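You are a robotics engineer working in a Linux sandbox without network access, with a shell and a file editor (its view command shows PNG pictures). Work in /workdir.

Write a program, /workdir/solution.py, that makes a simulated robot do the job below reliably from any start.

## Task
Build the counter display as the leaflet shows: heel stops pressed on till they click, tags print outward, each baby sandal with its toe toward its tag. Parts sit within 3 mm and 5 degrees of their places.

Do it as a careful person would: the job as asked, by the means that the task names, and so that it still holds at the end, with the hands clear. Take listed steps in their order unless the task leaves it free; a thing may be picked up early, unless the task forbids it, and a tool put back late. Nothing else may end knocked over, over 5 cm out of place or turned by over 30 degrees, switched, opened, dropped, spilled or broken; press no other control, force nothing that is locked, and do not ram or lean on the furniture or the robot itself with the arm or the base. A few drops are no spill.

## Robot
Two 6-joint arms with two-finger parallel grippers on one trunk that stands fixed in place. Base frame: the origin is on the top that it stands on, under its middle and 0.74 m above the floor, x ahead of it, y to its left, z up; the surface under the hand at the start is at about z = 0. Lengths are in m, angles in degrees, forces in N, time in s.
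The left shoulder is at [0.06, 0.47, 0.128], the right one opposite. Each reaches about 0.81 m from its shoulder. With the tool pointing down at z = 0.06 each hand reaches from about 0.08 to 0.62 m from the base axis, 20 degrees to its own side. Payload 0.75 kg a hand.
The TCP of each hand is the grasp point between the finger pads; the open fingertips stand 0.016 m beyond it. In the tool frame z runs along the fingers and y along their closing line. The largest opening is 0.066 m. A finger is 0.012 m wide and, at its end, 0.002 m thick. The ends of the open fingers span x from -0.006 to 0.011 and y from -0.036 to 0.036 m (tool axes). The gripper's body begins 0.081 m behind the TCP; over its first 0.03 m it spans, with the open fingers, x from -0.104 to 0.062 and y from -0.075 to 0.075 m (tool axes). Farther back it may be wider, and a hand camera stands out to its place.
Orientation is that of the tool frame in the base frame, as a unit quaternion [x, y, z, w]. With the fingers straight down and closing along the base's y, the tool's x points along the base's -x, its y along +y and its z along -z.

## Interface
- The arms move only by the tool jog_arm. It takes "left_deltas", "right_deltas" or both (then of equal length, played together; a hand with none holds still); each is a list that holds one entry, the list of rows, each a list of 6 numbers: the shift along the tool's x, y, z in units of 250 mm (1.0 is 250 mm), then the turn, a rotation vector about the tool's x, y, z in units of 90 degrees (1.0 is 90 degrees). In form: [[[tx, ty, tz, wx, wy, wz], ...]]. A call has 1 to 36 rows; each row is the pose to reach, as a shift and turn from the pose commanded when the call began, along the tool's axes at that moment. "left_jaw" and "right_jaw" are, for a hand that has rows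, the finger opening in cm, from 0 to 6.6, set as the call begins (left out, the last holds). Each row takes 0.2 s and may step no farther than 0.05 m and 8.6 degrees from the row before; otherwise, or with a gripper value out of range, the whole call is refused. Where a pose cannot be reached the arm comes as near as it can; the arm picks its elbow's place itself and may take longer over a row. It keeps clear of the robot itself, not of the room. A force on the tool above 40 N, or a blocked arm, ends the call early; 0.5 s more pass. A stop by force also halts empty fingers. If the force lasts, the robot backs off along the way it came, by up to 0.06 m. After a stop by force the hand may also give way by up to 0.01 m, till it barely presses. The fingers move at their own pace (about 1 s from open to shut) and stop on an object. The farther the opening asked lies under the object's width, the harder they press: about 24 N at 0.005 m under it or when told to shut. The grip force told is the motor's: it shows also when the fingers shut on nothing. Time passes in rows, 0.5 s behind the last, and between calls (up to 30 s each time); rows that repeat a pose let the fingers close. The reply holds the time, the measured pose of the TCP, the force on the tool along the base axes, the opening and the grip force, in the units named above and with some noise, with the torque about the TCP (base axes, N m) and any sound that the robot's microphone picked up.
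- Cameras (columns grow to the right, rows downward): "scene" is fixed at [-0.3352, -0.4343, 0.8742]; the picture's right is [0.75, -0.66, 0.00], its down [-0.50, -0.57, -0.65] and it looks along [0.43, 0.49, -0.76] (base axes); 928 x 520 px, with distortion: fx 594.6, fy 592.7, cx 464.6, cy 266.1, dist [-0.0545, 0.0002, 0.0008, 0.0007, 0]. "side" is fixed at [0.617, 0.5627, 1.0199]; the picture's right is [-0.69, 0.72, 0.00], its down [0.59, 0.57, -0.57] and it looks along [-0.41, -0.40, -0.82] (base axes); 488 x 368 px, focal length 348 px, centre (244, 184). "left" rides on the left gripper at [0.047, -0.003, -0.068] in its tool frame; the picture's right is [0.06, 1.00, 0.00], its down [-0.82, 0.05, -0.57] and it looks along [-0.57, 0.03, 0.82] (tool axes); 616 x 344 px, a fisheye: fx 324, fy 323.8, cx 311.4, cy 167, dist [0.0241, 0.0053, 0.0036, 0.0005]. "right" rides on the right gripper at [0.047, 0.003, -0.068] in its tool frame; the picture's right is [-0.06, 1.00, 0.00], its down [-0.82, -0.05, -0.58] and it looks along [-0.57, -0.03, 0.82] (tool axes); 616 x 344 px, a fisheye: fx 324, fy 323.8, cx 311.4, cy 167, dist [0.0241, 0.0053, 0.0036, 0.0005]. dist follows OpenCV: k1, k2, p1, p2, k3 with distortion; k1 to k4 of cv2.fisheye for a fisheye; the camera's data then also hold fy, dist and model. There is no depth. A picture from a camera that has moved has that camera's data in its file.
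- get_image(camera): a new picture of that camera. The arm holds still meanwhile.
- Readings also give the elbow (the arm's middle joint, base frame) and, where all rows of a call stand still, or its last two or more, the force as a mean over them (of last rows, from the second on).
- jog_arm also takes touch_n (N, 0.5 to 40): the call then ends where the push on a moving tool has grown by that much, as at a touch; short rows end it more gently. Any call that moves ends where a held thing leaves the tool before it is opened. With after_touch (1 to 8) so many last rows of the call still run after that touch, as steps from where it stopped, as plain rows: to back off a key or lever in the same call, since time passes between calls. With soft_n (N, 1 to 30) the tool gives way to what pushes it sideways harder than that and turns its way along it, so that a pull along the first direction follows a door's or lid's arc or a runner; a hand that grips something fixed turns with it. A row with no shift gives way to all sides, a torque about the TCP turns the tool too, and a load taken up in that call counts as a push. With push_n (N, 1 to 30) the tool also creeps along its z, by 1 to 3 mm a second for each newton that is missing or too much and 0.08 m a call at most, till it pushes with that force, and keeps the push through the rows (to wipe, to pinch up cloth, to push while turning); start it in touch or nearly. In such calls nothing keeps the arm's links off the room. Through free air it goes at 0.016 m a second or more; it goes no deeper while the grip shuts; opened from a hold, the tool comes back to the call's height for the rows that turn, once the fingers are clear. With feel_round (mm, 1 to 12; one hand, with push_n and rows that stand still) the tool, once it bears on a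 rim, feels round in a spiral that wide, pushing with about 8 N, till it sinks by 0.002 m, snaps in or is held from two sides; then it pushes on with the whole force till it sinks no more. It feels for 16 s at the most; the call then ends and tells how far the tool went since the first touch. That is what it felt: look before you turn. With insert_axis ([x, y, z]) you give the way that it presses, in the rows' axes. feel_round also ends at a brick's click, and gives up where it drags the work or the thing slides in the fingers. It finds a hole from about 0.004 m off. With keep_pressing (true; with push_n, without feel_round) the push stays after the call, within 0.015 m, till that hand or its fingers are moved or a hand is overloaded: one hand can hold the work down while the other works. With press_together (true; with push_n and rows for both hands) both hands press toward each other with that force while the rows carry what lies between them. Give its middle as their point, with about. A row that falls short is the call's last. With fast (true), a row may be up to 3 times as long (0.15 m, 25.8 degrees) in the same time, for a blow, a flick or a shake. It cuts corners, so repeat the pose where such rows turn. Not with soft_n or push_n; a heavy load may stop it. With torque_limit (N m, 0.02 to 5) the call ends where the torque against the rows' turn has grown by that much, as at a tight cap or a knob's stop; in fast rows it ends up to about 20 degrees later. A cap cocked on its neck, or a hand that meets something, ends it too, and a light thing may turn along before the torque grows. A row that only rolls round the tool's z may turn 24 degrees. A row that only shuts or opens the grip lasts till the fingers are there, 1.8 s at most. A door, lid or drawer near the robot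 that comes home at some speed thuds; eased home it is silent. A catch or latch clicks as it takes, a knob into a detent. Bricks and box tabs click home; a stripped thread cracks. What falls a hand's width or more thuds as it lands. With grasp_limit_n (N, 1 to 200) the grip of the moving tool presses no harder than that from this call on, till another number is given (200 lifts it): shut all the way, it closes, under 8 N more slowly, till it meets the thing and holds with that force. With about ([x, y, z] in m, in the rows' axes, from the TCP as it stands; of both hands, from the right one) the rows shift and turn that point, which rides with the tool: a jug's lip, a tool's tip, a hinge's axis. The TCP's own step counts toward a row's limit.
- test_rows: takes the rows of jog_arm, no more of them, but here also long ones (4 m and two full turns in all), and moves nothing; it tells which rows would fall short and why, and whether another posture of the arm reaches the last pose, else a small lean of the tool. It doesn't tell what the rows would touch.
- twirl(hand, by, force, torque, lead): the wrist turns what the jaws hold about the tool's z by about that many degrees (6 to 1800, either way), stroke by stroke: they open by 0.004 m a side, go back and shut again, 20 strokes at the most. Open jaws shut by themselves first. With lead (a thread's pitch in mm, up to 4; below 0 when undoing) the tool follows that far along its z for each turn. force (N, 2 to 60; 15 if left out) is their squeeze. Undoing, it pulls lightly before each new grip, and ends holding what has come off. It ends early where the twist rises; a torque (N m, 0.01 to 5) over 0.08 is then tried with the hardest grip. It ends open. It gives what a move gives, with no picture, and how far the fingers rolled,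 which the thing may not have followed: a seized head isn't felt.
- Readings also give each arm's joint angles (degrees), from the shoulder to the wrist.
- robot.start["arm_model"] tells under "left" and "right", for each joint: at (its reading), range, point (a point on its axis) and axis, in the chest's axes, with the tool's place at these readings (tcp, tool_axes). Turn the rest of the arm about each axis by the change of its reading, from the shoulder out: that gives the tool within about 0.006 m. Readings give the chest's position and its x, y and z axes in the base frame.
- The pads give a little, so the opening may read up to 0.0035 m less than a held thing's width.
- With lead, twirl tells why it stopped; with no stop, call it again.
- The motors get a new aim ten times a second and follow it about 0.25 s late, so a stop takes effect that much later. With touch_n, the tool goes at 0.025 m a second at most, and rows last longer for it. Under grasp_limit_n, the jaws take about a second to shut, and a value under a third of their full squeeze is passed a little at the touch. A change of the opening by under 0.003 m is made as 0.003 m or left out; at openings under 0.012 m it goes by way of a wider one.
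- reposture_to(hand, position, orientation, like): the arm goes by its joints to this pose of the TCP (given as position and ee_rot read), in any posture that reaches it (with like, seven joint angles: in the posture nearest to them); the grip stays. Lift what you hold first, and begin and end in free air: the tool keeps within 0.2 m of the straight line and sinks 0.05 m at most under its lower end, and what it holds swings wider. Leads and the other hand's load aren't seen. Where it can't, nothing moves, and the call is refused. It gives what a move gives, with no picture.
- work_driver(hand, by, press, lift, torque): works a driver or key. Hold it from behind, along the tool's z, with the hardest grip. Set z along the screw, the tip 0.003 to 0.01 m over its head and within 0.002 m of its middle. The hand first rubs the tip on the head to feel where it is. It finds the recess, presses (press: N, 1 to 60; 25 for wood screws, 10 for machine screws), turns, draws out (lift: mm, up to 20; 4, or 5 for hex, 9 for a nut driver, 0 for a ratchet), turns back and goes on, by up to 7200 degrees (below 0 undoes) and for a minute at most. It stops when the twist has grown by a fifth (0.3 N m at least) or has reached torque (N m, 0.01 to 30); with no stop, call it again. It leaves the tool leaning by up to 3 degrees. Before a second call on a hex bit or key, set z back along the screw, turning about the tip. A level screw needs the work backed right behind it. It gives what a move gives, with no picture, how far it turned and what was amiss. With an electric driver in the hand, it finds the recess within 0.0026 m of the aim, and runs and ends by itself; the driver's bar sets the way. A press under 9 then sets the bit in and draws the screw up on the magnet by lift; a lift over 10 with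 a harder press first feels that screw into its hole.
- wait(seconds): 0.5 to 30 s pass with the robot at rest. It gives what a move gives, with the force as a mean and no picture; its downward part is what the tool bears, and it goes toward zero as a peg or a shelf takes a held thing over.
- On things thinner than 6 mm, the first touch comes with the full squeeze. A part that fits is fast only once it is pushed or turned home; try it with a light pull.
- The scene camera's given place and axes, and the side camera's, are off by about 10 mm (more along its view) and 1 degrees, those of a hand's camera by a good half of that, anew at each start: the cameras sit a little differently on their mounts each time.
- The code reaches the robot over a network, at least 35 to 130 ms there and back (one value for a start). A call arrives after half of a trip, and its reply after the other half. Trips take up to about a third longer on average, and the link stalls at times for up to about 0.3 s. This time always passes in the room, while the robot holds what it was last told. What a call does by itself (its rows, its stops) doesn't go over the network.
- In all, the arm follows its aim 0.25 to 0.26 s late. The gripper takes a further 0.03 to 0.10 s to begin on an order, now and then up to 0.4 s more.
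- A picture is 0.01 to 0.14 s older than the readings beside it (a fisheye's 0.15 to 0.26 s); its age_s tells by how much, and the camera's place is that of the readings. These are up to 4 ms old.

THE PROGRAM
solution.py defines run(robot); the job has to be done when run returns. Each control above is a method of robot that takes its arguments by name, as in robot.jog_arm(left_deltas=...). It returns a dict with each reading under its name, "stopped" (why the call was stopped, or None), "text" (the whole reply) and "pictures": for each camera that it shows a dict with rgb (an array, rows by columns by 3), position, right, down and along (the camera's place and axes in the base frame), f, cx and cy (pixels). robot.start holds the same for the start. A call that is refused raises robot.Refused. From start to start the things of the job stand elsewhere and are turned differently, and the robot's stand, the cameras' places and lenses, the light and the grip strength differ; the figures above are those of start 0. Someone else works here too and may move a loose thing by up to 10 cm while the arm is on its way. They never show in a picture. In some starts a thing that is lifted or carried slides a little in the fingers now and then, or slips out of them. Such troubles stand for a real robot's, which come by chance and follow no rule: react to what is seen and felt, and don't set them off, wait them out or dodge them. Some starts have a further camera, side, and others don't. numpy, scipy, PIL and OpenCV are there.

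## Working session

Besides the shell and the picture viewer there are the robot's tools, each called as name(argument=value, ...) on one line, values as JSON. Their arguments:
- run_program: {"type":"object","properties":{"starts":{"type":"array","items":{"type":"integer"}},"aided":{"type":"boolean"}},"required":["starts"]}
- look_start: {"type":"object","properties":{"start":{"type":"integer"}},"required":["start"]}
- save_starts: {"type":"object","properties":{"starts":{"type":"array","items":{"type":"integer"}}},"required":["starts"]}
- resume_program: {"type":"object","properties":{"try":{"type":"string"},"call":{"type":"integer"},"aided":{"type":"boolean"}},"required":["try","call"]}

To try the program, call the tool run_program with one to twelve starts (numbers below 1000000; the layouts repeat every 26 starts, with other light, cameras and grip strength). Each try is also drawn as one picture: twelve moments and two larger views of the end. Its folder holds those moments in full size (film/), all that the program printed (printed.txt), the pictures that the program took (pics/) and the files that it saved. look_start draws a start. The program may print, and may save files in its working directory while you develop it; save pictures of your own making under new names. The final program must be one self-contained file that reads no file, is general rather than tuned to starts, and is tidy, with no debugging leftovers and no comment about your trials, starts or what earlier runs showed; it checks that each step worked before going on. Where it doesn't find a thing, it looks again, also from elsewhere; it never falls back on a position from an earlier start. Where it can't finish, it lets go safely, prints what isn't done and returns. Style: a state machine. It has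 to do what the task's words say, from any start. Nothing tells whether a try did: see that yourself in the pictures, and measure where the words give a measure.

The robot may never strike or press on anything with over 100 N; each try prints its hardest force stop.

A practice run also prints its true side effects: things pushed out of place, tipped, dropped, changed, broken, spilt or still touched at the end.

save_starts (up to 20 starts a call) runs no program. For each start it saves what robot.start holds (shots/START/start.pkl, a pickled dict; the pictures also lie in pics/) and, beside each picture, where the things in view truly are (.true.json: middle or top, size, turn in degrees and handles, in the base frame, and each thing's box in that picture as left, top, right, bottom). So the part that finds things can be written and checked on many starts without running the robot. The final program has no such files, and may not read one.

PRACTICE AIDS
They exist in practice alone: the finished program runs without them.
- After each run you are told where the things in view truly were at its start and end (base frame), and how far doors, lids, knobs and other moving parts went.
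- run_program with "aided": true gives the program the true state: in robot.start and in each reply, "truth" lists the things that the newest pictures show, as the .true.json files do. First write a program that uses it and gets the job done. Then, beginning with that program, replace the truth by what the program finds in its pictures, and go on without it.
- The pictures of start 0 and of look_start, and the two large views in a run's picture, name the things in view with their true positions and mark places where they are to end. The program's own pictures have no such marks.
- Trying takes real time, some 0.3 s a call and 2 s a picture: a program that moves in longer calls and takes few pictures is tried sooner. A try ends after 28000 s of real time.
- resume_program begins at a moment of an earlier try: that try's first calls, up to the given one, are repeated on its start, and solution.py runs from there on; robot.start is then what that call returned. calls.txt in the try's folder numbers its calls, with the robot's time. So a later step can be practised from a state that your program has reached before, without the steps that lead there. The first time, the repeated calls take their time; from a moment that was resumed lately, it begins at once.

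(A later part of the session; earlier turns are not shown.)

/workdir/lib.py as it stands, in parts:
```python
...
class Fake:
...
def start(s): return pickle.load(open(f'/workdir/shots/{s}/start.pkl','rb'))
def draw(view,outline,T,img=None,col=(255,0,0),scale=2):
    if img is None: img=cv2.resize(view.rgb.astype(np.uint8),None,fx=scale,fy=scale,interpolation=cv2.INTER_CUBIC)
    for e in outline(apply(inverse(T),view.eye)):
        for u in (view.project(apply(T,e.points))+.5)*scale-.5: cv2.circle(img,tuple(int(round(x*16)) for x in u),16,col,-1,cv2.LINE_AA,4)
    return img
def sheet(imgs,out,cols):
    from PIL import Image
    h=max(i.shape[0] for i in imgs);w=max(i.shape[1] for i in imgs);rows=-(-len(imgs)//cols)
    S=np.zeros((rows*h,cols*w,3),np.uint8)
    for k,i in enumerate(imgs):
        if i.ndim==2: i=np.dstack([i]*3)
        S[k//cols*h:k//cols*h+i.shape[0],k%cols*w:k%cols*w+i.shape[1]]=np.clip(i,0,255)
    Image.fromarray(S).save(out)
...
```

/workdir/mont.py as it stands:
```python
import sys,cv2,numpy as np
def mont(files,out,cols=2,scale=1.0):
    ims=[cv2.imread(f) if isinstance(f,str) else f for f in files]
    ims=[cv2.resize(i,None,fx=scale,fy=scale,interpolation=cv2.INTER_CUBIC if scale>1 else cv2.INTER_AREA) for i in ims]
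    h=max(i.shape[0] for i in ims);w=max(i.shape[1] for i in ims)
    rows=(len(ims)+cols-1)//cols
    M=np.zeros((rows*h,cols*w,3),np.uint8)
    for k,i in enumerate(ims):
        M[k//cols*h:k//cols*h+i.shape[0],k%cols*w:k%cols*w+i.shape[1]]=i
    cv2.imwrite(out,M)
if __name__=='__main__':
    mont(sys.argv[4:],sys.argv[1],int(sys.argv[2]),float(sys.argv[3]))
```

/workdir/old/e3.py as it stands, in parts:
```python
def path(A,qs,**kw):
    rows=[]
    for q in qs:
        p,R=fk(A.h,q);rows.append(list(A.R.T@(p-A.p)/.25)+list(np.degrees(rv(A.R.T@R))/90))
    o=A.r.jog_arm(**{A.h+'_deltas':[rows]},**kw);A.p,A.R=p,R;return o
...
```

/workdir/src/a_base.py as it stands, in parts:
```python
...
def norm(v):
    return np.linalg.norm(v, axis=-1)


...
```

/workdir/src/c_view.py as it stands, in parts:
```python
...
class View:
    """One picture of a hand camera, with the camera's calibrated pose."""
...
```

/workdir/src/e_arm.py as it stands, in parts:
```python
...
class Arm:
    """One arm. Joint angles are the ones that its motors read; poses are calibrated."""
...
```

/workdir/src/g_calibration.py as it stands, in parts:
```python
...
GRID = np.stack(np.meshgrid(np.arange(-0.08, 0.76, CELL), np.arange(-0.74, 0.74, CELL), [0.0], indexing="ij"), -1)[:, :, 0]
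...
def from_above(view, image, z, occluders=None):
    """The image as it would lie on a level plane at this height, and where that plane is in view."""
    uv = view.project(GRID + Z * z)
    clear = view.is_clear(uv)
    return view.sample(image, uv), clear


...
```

run_program(starts=[0,1])

```text
start 0: the program ran to its end; ended at 105 s after 64 calls; force stops 0; side effects: none; picture: runs/009_start0/film.png
truly, at the start (base frame, m): short post middle [0.472, 0.132, 0.024], turned 48.0 degrees; short post middle [0.489, 0.301, 0.024], turned 144.0 degrees; display shelf middle [0.195, 0.303, 0.009], turned -91.0 degrees; article tag middle [0.541, -0.256, 0.017], turned -38.0 degrees; baby sandal middle [0.081, -0.281, 0.028], turned -166.0 degrees; medium post middle [0.421, 0.489, 0.042], turned -59.0 degrees; medium post middle [0.412, 0.423, 0.042], turned 36.0 degrees; display shelf middle [0.283, 0.417, 0.009], turned -84.0 degrees; article tag middle [0.423, -0.091, 0.017], turned 161.0 degrees; baby sandal middle [0.451, -0.324, 0.024], turned 100.0 degrees; tall post middle [0.476, 0.354, 0.059], turned -70.0 degrees; tall post middle [0.485, 0.421, 0.059], turned -74.0 degrees; display shelf middle [0.225, 0.562, 0.009], turned 81.0 degrees; article tag middle [0.478, 0.025, 0.017], turned 135.0 degrees; baby sandal middle [0.3, -0.095, 0.027], turned 83.0 degrees; heel stop middle [0.38, -0.223, 0.011], turned 16.0 degrees
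truly, at the end (base frame, m): short post middle [0.472, 0.132, 0.024], turned 48.0 degrees; short post middle [0.489, 0.301, 0.024], turned 144.0 degrees; display shelf middle [0.195, 0.303, 0.009], turned -91.0 degrees; article tag middle [0.541, -0.256, 0.017], turned -38.0 degrees; baby sandal middle [0.081, -0.281, 0.028], turned -166.0 degrees; medium post middle [0.421, 0.489, 0.042], turned -59.0 degrees; medium post middle [0.412, 0.423, 0.042], turned 36.0 degrees; display shelf middle [0.283, 0.417, 0.009], turned -84.0 degrees; article tag middle [0.423, -0.091, 0.017], turned 161.0 degrees; baby sandal middle [0.451, -0.324, 0.024], turned 100.0 degrees; tall post middle [0.476, 0.354, 0.059], turned -70.0 degrees; tall post middle [0.485, 0.421, 0.059], turned -74.0 degrees; display shelf middle [0.225, 0.562, 0.009], turned 81.0 degrees; article tag middle [0.478, 0.025, 0.017], turned 135.0 degrees; baby sandal middle [0.3, -0.095, 0.027], turned 83.0 degrees; heel stop middle [0.38, -0.223, 0.011], turned 16.0 degrees
fingers True cal right True (301.4 98.6 0.2 | 0.00 -0.01 -0.19) t 63 cpu 6
fingers True cal right True (300.8 98.4 0.2 | 0.01 -0.01 -0.30) t 67 cpu 6
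cal right True (301.0 98.2 0.3 | 0.01 -0.01 -0.24) t 71 cpu 7
cal right True (300.9 98.0 0.3 | 0.01 -0.01 -0.24) t 74 cpu 7
cal right True (301.2 98.2 0.3 | 0.01 -0.01 -0.19) t 76 cpu 7
leaflet right False (301.2 98.2 0.3 | 0.01 -0.01 -0.19) t 84 cpu 7
survey right True (301.4 98.1 0.3 | 0.01 -0.01 -0.16) t 89 cpu 7
survey right False (301.4 98.1 0.3 | 0.01 -0.01 -0.16) t 91 cpu 7
survey right True (301.4 98.3 0.4 | 0.02 -0.02 -0.16) t 93 cpu 7
survey right False (301.4 98.3 0.4 | 0.02 -0.02 -0.16) t 95 cpu 8
survey right False (301.4 98.3 0.4 | 0.02 -0.02 -0.16) t 97 cpu 8
survey right False (301.4 98.3 0.4 | 0.02 -0.02 -0.16) t 100 cpu 8
survey right False (301.4 98.3 0.4 | 0.02 -0.02 -0.16) t 101 cpu 8
survey right False (301.4 98.3 0.4 | 0.02 -0.02 -0.16) t 103 cpu 8
left False [-0.1   0.02  0.12  0.19  0.2  -0.01] 0.5
left True [-0.14 -0.14 -0.14  0.09  0.01 -0.01] 0.6
left False [-0.09  0.02  0.08  0.17  0.17 -0.  ] 0.3
left True [ 0.18 -0.01  0.17  0.03 -0.02 -0.01] 0.7
left False [-0.11  0.08  0.13  0.16  0.03  0.06] 0.2
left True [-0.9   0.58  1.11  0.1   0.08  0.03] 4.1
left True [-0.28  0.61  0.23 -0.08  0.13  0.08] 4.9
left True [ 0.22 -0.17 -0.12 -0.07 -0.08 -0.06] 1.6
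left True [ 0.45  0.49  0.66  0.04 -0.11 -0.01] 1.6
left True [-1.23  1.27  1.48  0.45 -0.12 -0.02] 10.7
left True [ 0.37 -0.21 -0.09 -0.04 -0.08  0.01] 1.9
right False [-0.03 -0.13 -0.22 -0.4   0.22 -0.07] 1.1
right True [ 0.28 -0.6   0.03 -0.07 -0.03  0.01] 3.4
right False [-0.03 -0.14 -0.21 -0.3   0.22 -0.07] 0.8
right True [ 0.01  0.77 -0.81  0.08  0.2  -0.06] 13.6
right False [-0.   -0.1  -0.25 -0.24  0.29 -0.  ] 0.9
right True [-0.96 -0.04  1.27 -0.11 -0.23  0.05] 16.0
right True [ 0.09 -0.68  0.81  0.14  0.03  0.  ] 8.6
right True [ 0.41 -0.2  -0.52 -0.04 -0.16  0.06] 5.7
right True [-0.11 -0.18  0.87  0.06  0.07  0.03] 6.0
right True [-0.82 -1.47  0.89  0.17  0.18  0.22] 6.3
right True [ 0.14 -0.17  1.25  0.27  0.29  0.12] 3.0
[ 0.05 -0.15  0.1   0.5   0.72  1.   -0.38  2.35 -1.58 -0.06  0.15 -0.17  0.   -0.34 -0.29 -0.3   0.11  0.26]
[0.07 0.07 0.09 0.02 0.06 0.24 0.28 0.35 0.28 0.05 0.05 0.23 0.4  0.35 0.34 0.31 0.33 0.35]
[ 0.58  0.11 -0.13 -2.05  1.34 -1.98 -3.12  1.94  2.12 -0.19 -0.44 -0.55 -0.    0.34 -0.33 -0.16 -0.26 -0.53]
[0.05 0.08 0.1  0.03 0.06 0.23 0.28 0.34 0.29 0.04 0.05 0.23 0.4  0.35 0.36 0.32 0.32 0.36]

start 1: the program ran to its end; ended at 97 s after 63 calls; force stops 1, the hardest at 40 N; side effects: none; picture: runs/009_start1/film.png
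truly, at the start (base frame, m): short post middle [0.424, 0.391, 0.024], turned -152.0 degrees; short post middle [0.418, 0.091, 0.024], turned 90.0 degrees; display shelf middle [0.22, 0.602, 0.009], turned 62.0 degrees; article tag middle [0.377, -0.237, 0.017], turned 12.0 degrees; baby sandal middle [0.341, -0.131, 0.028], turned -82.0 degrees; medium post middle [0.437, 0.225, 0.042], turned -145.0 degrees; medium post middle [0.336, 0.354, 0.042], turned 61.0 degrees; display shelf middle [0.184, 0.341, 0.009], turned -84.0 degrees; article tag middle [0.397, -0.046, 0.017], turned 110.0 degrees; baby sandal middle [0.068, -0.209, 0.024], turned 152.0 degrees; tall post middle [0.349, 0.417, 0.059], turned -55.0 degrees; tall post middle [0.515, 0.46, 0.059], turned -69.0 degrees; display shelf middle [0.406, 0.59, 0.009], turned -21.0 degrees; article tag middle [0.179, -0.306, 0.017], turned 30.0 degrees; baby sandal middle [0.164, -0.052, 0.027], turned -82.0 degrees; heel stop middle [0.449, -0.325, 0.011], turned -79.0 degrees
truly, at the end (base frame, m): short post middle [0.424, 0.391, 0.024], turned -152.0 degrees; short post middle [0.418, 0.091, 0.024], turned 90.0 degrees; display shelf middle [0.22, 0.602, 0.009], turned 62.0 degrees; article tag middle [0.377, -0.237, 0.017], turned 12.0 degrees; baby sandal middle [0.341, -0.131, 0.028], turned -82.0 degrees; medium post middle [0.437, 0.225, 0.042], turned -145.0 degrees; medium post middle [0.336, 0.354, 0.042], turned 61.0 degrees; display shelf middle [0.184, 0.341, 0.009], turned -84.0 degrees; article tag middle [0.397, -0.046, 0.017], turned 110.0 degrees; baby sandal middle [0.068, -0.209, 0.024], turned 152.0 degrees; tall post middle [0.349, 0.417, 0.059], turned -55.0 degrees; tall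 post middle [0.515, 0.46, 0.059], turned -69.0 degrees; display shelf middle [0.406, 0.59, 0.009], turned -21.0 degrees; article tag middle [0.179, -0.306, 0.017], turned 30.0 degrees; baby sandal middle [0.164, -0.052, 0.027], turned -82.0 degrees; heel stop middle [0.449, -0.325, 0.011], turned -79.0 degrees
4 151.3 -0.2 | -0.02 0.12 0.39) t 83 cpu 7
survey right False (257.4 151.3 -0.2 | -0.02 0.12 0.39) t 85 cpu 7
survey right False (257.4 151.3 -0.2 | -0.02 0.12 0.39) t 87 cpu 8
survey right False (257.4 151.3 -0.2 | -0.02 0.12 0.39) t 89 cpu 8
survey right False (257.4 151.3 -0.2 | -0.02 0.12 0.39) t 90 cpu 8
survey right False (257.4 151.3 -0.2 | -0.02 0.12 0.39) t 93 cpu 8
survey right False (257.4 151.3 -0.2 | -0.02 0.12 0.39) t 94 cpu 8
the right arm was stopped: stopped in row 5 (right hand): the force on the tool passed its limit at 40 N (the readings are from after the stop); the commanded pose is now the measured one t: 96.1
left_position: [0.337, 0.4677, 0.2825]
left_ee_rot: [0.004, 1.0, -0.009, -0.002]
left_force: [0.1, 0.5, -0.4]
left_torque: [-0.04, -0.07, 0.03]
left_gripper_width: 0.066
left_finger_force: 0.1
left_joint angles: [-0.3, -14.7, 0.0, 95.3, 1.0, 99.6, -0.7]
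left_elbow: [0.0418, 0.47, 0.4328]
rig
left False [ 0.08  0.09 -0.08  0.24  0.1   0.06] 0.4
left True [ 0.68 -0.29 -0.08 -0.21  0.6  -0.14] 3.4
left True [-0.16  0.28 -0.59  0.04  0.6   0.05] 16.7
left False [ 0.05  0.05 -0.03  0.22  0.08  0.05] 0.3
left True [-0.32  0.34  0.25 -0.18  0.37 -0.07] 9.3
left False [ 0.07  0.07 -0.06  0.24  0.09  0.05] 0.3
left True [-0.1   0.97 -0.04 -0.15  0.4  -0.13] 18.1
left True [ 0.01 -0.33  0.32 -0.21  0.61 -0.05] 20.8
left True [ 0.4   0.1  -0.17 -0.38  0.51 -0.09] 24.9
left True [-1.11  0.72  1.78  0.05  0.44 -0.06] 17.7
left True [ 0.52 -0.58  0.06 -0.27  0.27 -0.1 ] 8.0
left True [-0.28  0.15 -0.53 -0.29  0.46 -0.12] 9.0
right False [-0.02  0.05 -0.62 -0.23 -0.03 -0.08] 1.5
right True [ 0.25 -0.22  0.53  0.09  0.28  0.03] 1.8
right False [-0.06  0.03 -0.43 -0.15  0.12 -0.09] 0.8
right True [-2.14  0.12  1.46  0.26  0.45  0.22] 84.0
right False [-0.02  0.02 -0.54 -0.22  0.   -0.13] 1.2
right True [ 2.41 -2.29 -0.7   0.08  0.14 -0.07] 74.6
right True [0.11 0.21 0.81 0.12 0.06 0.06] 7.7
right True [-0.04 -1.11 -0.21  0.18  0.5   0.25] 14.6
right True [-0.15  0.42 -0.39  0.04  0.26  0.07] 5.6
right True [-1.55 -0.91  2.17  0.69  0.43  0.38] 3.2
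[-0.12  0.46  0.13 -0.72 -0.67  0.67 -2.83  1.19  1.03  0.21 -0.26 -0.29  0.01 -0.67  0.12  0.14  0.17 -0.12]
[0.07 0.08 0.1  0.02 0.07 0.24 0.28 0.34 0.28 0.05 0.05 0.23 0.4  0.36 0.33 0.33 0.33 0.36]
[ 0.89  0.68 -0.09 -1.13 -2.68  1.34  0.43  5.7  -0.67 -0.35 -0.23  0.53 -0.01  0.67  0.16 -0.16  0.25 -1.35]
[0.05 0.09 0.12 0.04 0.08 0.24 0.29 0.36 0.29 0.05 0.06 0.23 0.4  0.36 0.38 0.34 0.36 0.38]
```

```bash
cd /workdir && cat >> lib.py <<'E'
from PIL import Image
import os
def load(run):
    run=run if run.startswith('runs') else 'runs/'+run
    log,extra=pickle.load(open(run+'/log.pkl','rb'));return log,extra,run
def picture(log,run,i,name):
    p=dict(log[i][2]['pictures'][name]);p['rgb']=np.array(Image.open(f'{run}/pics/{i:03d}_{name}.png').convert('RGB'));return p
def survey(run):
    log,extra,run=load(run);arms={n:Arm(Fake(log[0][2]),n) for n in('left','right')}
    for n,a in arms.items(): a.fault=extra['faults'][n]
    views=[]
    for i,n,q,tag in extra['views']:
        v=View(picture(log,run,i,n),arms[n],q);v.tag=tag;v.index=i;views.append(v)
    return views,arms,extra
E
ls runs/009_start1 runs/009_start1/pics | head -30; tail -8 runs/009_start1/calls.txt | cut -c1-300; cat > t2.py <<'E'
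exec(open('lib.py').read())
log,extra,run=load('009_start1')
for i in range(len(log)-5,len(log)):
    n,k,r=log[i]
    if n=='jog_arm': print(i,len(k.get('right_deltas',[[]])[0]),r['right_position'],r['right_joint angles'],r['right_force'],r['stopped'],r['right_elbow'])
for s in range(0,26,3):
    st=start(s);print(s,st['chest position'],st['chest axes'])
E
python3 t2.py
```

```text
runs/009_start1:
calls.txt
film
film.png
log.pkl
pics
printed.txt
solution.py

runs/009_start1/pics:
000_left.json
000_left.png
000_right.json
000_right.png
000_scene.json
000_scene.png
000_side.json
000_side.png
004_left.json
004_left.png
007_left.json
007_left.png
009_left.json
009_left.png
012_left.json
012_left.png
014_left.json
014_left.png
018_left.json
018_left.png
56 90.3 s jog_arm
57 90.4 s get_image
58 92.8 s jog_arm
59 92.8 s get_image
60 94.5 s jog_arm
61 94.5 s get_image
62 96.1 s jog_arm
63 97.4 s jog_arm
60 5 [0.3526, -0.4734, 0.2784] [-2.0, -0.8, 0.0, 83.1, 2.2, 115.2, -2.2] [7.3, -0.8, 1.5] None [0.1149, -0.472, 0.429]
62 5 [0.2744, -0.5109, 0.2834] [-14.4, -15.0, 0.0, 97.3, 4.4, 114.9, -10.5] [-0.1, -0.2, 0.1] stopped in row 5 (right hand): the force on the tool passed its limit at 40 N (the readings are from after the stop); the commanded pose is now the measured one [0.04, -0.4649, 0.4329]
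63 4 [0.3273, -0.4692, 0.2784] [-0.7, -15.0, 0.0, 96.5, 1.2, 101.2, -1.3] [-0.2, -0.2, -0.2] None [0.04, -0.4699, 0.433]
0 [0.0002, -0.0001, 0.1279] [[1.0, -0.0002, 0.0], [0.0002, 1.0, 0.0], [0.0, 0.0, 1.0]]
3 [-0.0001, -0.0, 0.1279] [[1.0, 0.0, 0.0], [0.0, 1.0, 0.0], [0.0, 0.0, 1.0]]
6 [-0.0001, -0.0001, 0.1279] [[1.0, 0.0, 0.0], [0.0, 1.0, 0.0], [0.0, 0.0, 1.0]]
9 [-0.0, 0.0001, 0.1279] [[1.0, -0.0002, 0.0], [0.0002, 1.0, 0.0], [0.0, 0.0, 1.0]]
12 [0.0, -0.0, 0.128] [[1.0, -0.0002, 0.0], [0.0002, 1.0, 0.0], [0.0, 0.0, 1.0]]
15 [-0.0001, 0.0002, 0.128] [[1.0, -0.0002, 0.0], [0.0002, 1.0, 0.0], [0.0, 0.0, 1.0]]
18 [-0.0002, 0.0, 0.1281] [[1.0, -0.0002, 0.0], [0.0002, 1.0, 0.0], [0.0, 0.0, 1.0]]
21 [0.0001, -0.0001, 0.128] [[1.0, -0.0002, 0.0], [0.0002, 1.0, 0.0], [0.0, 0.0, 1.0]]
24 [0.0001, 0.0001, 0.128] [[1.0, -0.0002, 0.0], [0.0002, 1.0, 0.0], [0.0, 0.0, 1.0]]
```

View /workdir/runs/009_start1/film.png

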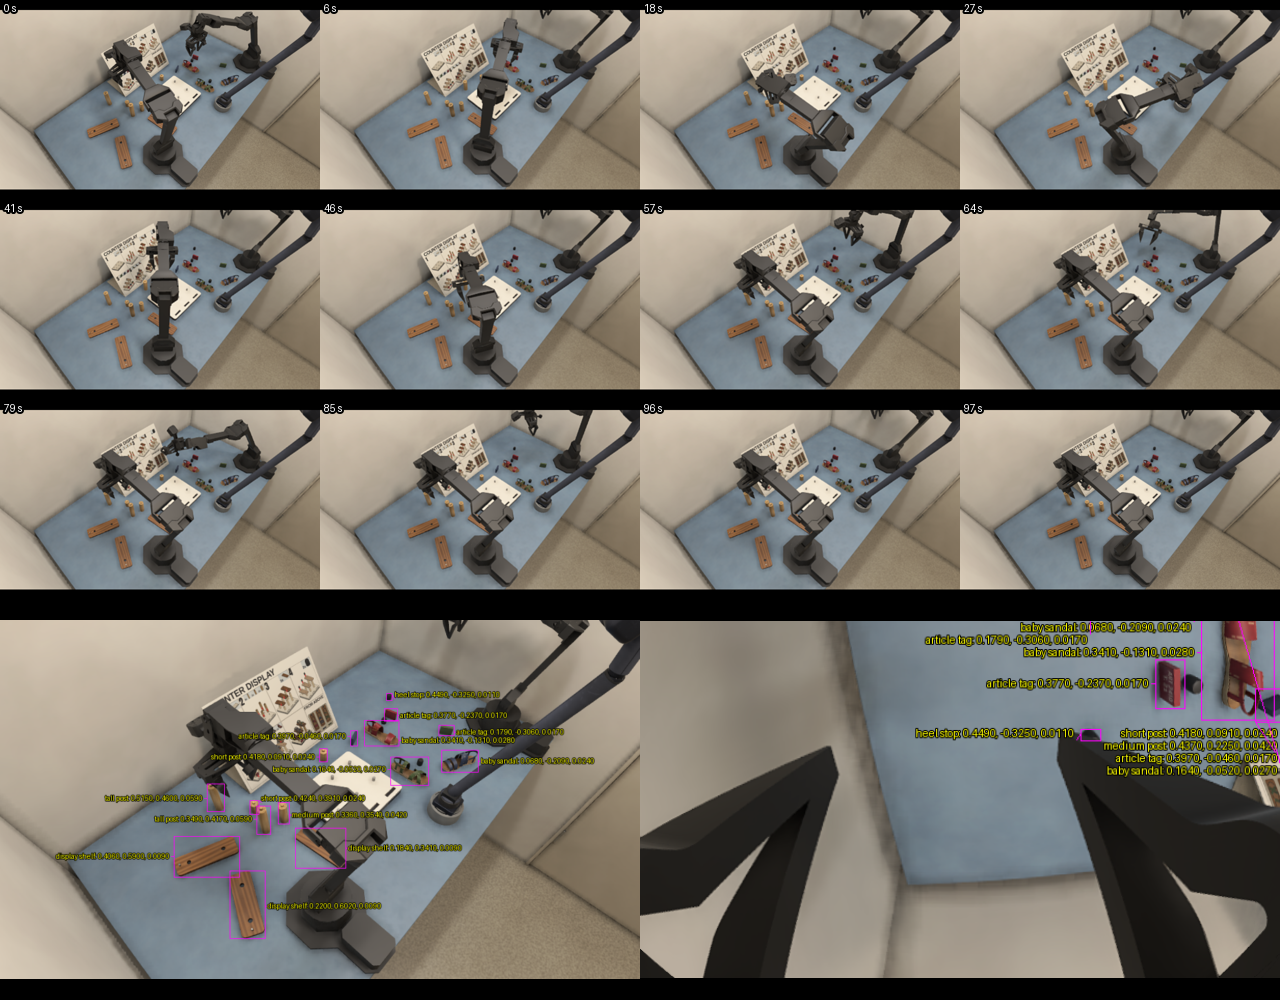

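```bash
cd /workdir && cat >> lib.py <<'E'
def mosaic(views,z=0.0):
    S=[]
    for v in views:
        im,c=from_above(v,v.rgb,z);d=norm(GRID-v.eye);c=c&(v.eye[2]/d>.5)
        S.append(np.where(c[...,None],im,np.nan))
    import warnings;warnings.simplefilter('ignore')
    return np.nan_to_num(np.nanmedian(S,0))[::-1,::-1]
E
cat > t2.py <<'E'
exec(open('lib.py').read())
ims=[]
for r in('009_start0','009_start1'):
    views,arms,extra=survey(r);m=cv2.resize(mosaic(views),None,fx=2.5,fy=2.5)
    ims.append(m)
sheet(ims,'v/a.png',2)
views,arms,extra=survey('009_start1')
sheet([draw(v,plate_outline,extra['plate'],scale=1) for v in views if v.tag in('over','cal')],'v/b.png',3)
E
python3 t2.py
```

```text
Traceback (most recent call last):
  File "/workdir/t2.py", line 4, in <module>
    views,arms,extra=survey(r);m=cv2.resize(mosaic(views),None,fx=2.5,fy=2.5)
                     ~~~~~~^^^
  File "<string>", line 38, in survey
  File "<string>", line 32, in picture
FileNotFoundError: [Errno 2] No such file or directory: 'runs/009_start0/pics/003_left.png'
```

View /workdir/v/a.png

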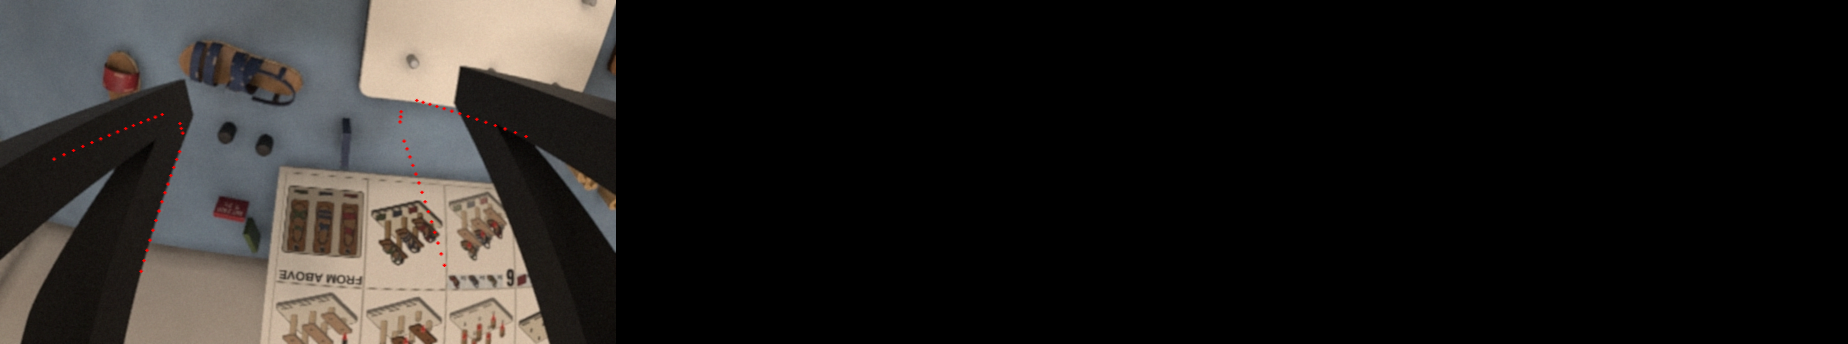

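View /workdir/v/b.png

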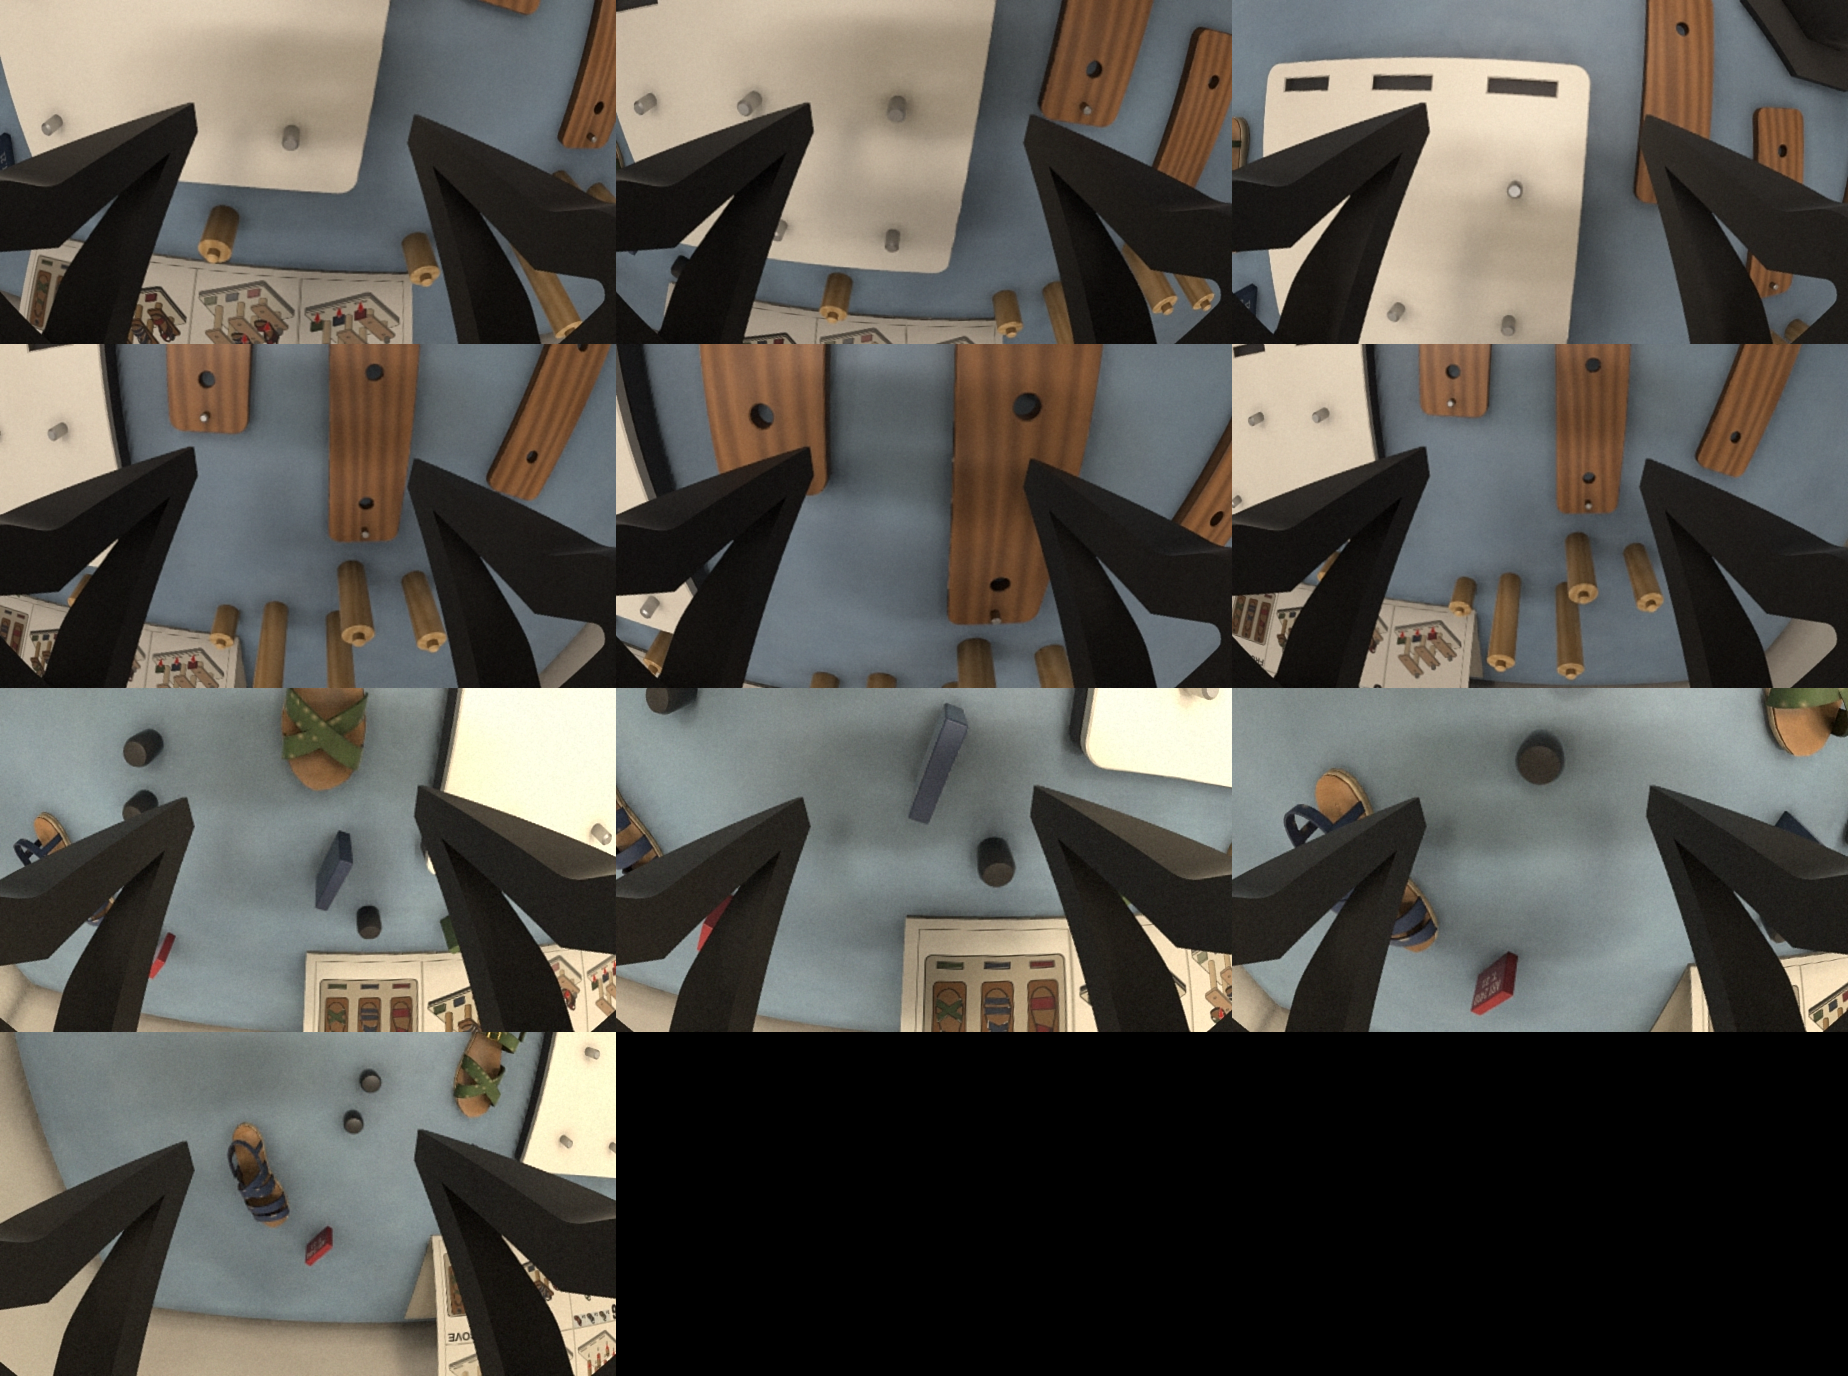

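```bash
cd /workdir && rm v/*.png; head -5 runs/009_start1/calls.txt; sed -i 's/{i:03d}_{name}/{i+1:03d}_{name}/' lib.py; python3 t2.py
```

```text
1 3.6 s jog_arm
2 6.0 s jog_arm
3 6.0 s get_image
4 11.2 s jog_arm
5 11.2 s get_imageTraceback (most recent call last):
  File "/workdir/t2.py", line 4, in <module>
    views,arms,extra=survey(r);m=cv2.resize(mosaic(views),None,fx=2.5,fy=2.5)
                     ~~~~~~^^^
  File "<string>", line 38, in survey
  File "<string>", line 32, in picture
    fp = builtins.open(filename, "rb")
FileNotFoundError: [Errno 2] No such file or directory: 'runs/009_start0/pics/006_left.png'
```

View /workdir/v/a.png

```text
The path /workdir/v/a.png does not exist. Please provide a valid path.
```

View /workdir/v/b.png

```text
The path /workdir/v/b.png does not exist. Please provide a valid path.
```

```bash
cd /workdir && python3 - <<'E'
s=open('lib.py').read()
s=s.replace("p['rgb']=np.array(Image.open(f'{run}/pics/{i+1:03d}_{name}.png').convert('RGB'));return p","fs=sorted((f for f in glob.glob(run+'/pics/*.png') if '/000_' not in f),key=lambda f:int(os.path.basename(f).split('_')[0]));k=sum(l[0]=='get_image' for l in log[:i]);k+=len(fs)-sum(l[0]=='get_image' for l in log);assert name in fs[k];p['rgb']=np.array(Image.open(fs[k]).convert('RGB'));return p")
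open('lib.py','w').write(s)
E
ls runs/009_start0/pics/*.png | tr '\n' ' ' | sed 's/runs.009_start0.pics.//g'; grep -c get_image runs/009_start0/calls.txt; python3 t2.py
```

```text
000_left.png 000_right.png 000_scene.png 000_side.png 004_left.png 007_left.png 009_left.png 012_left.png 016_left.png 018_left.png 022_left.png 025_left.png 027_left.png 029_left.png 032_left.png 034_left.png 036_left.png 039_left.png 043_right.png 045_right.png 048_right.png 050_right.png 053_right.png 055_right.png 059_right.png 062_right.png 064_right.png 066_right.png 069_right.png 071_right.png 073_right.png 076_right.png 078_right.png 29
```

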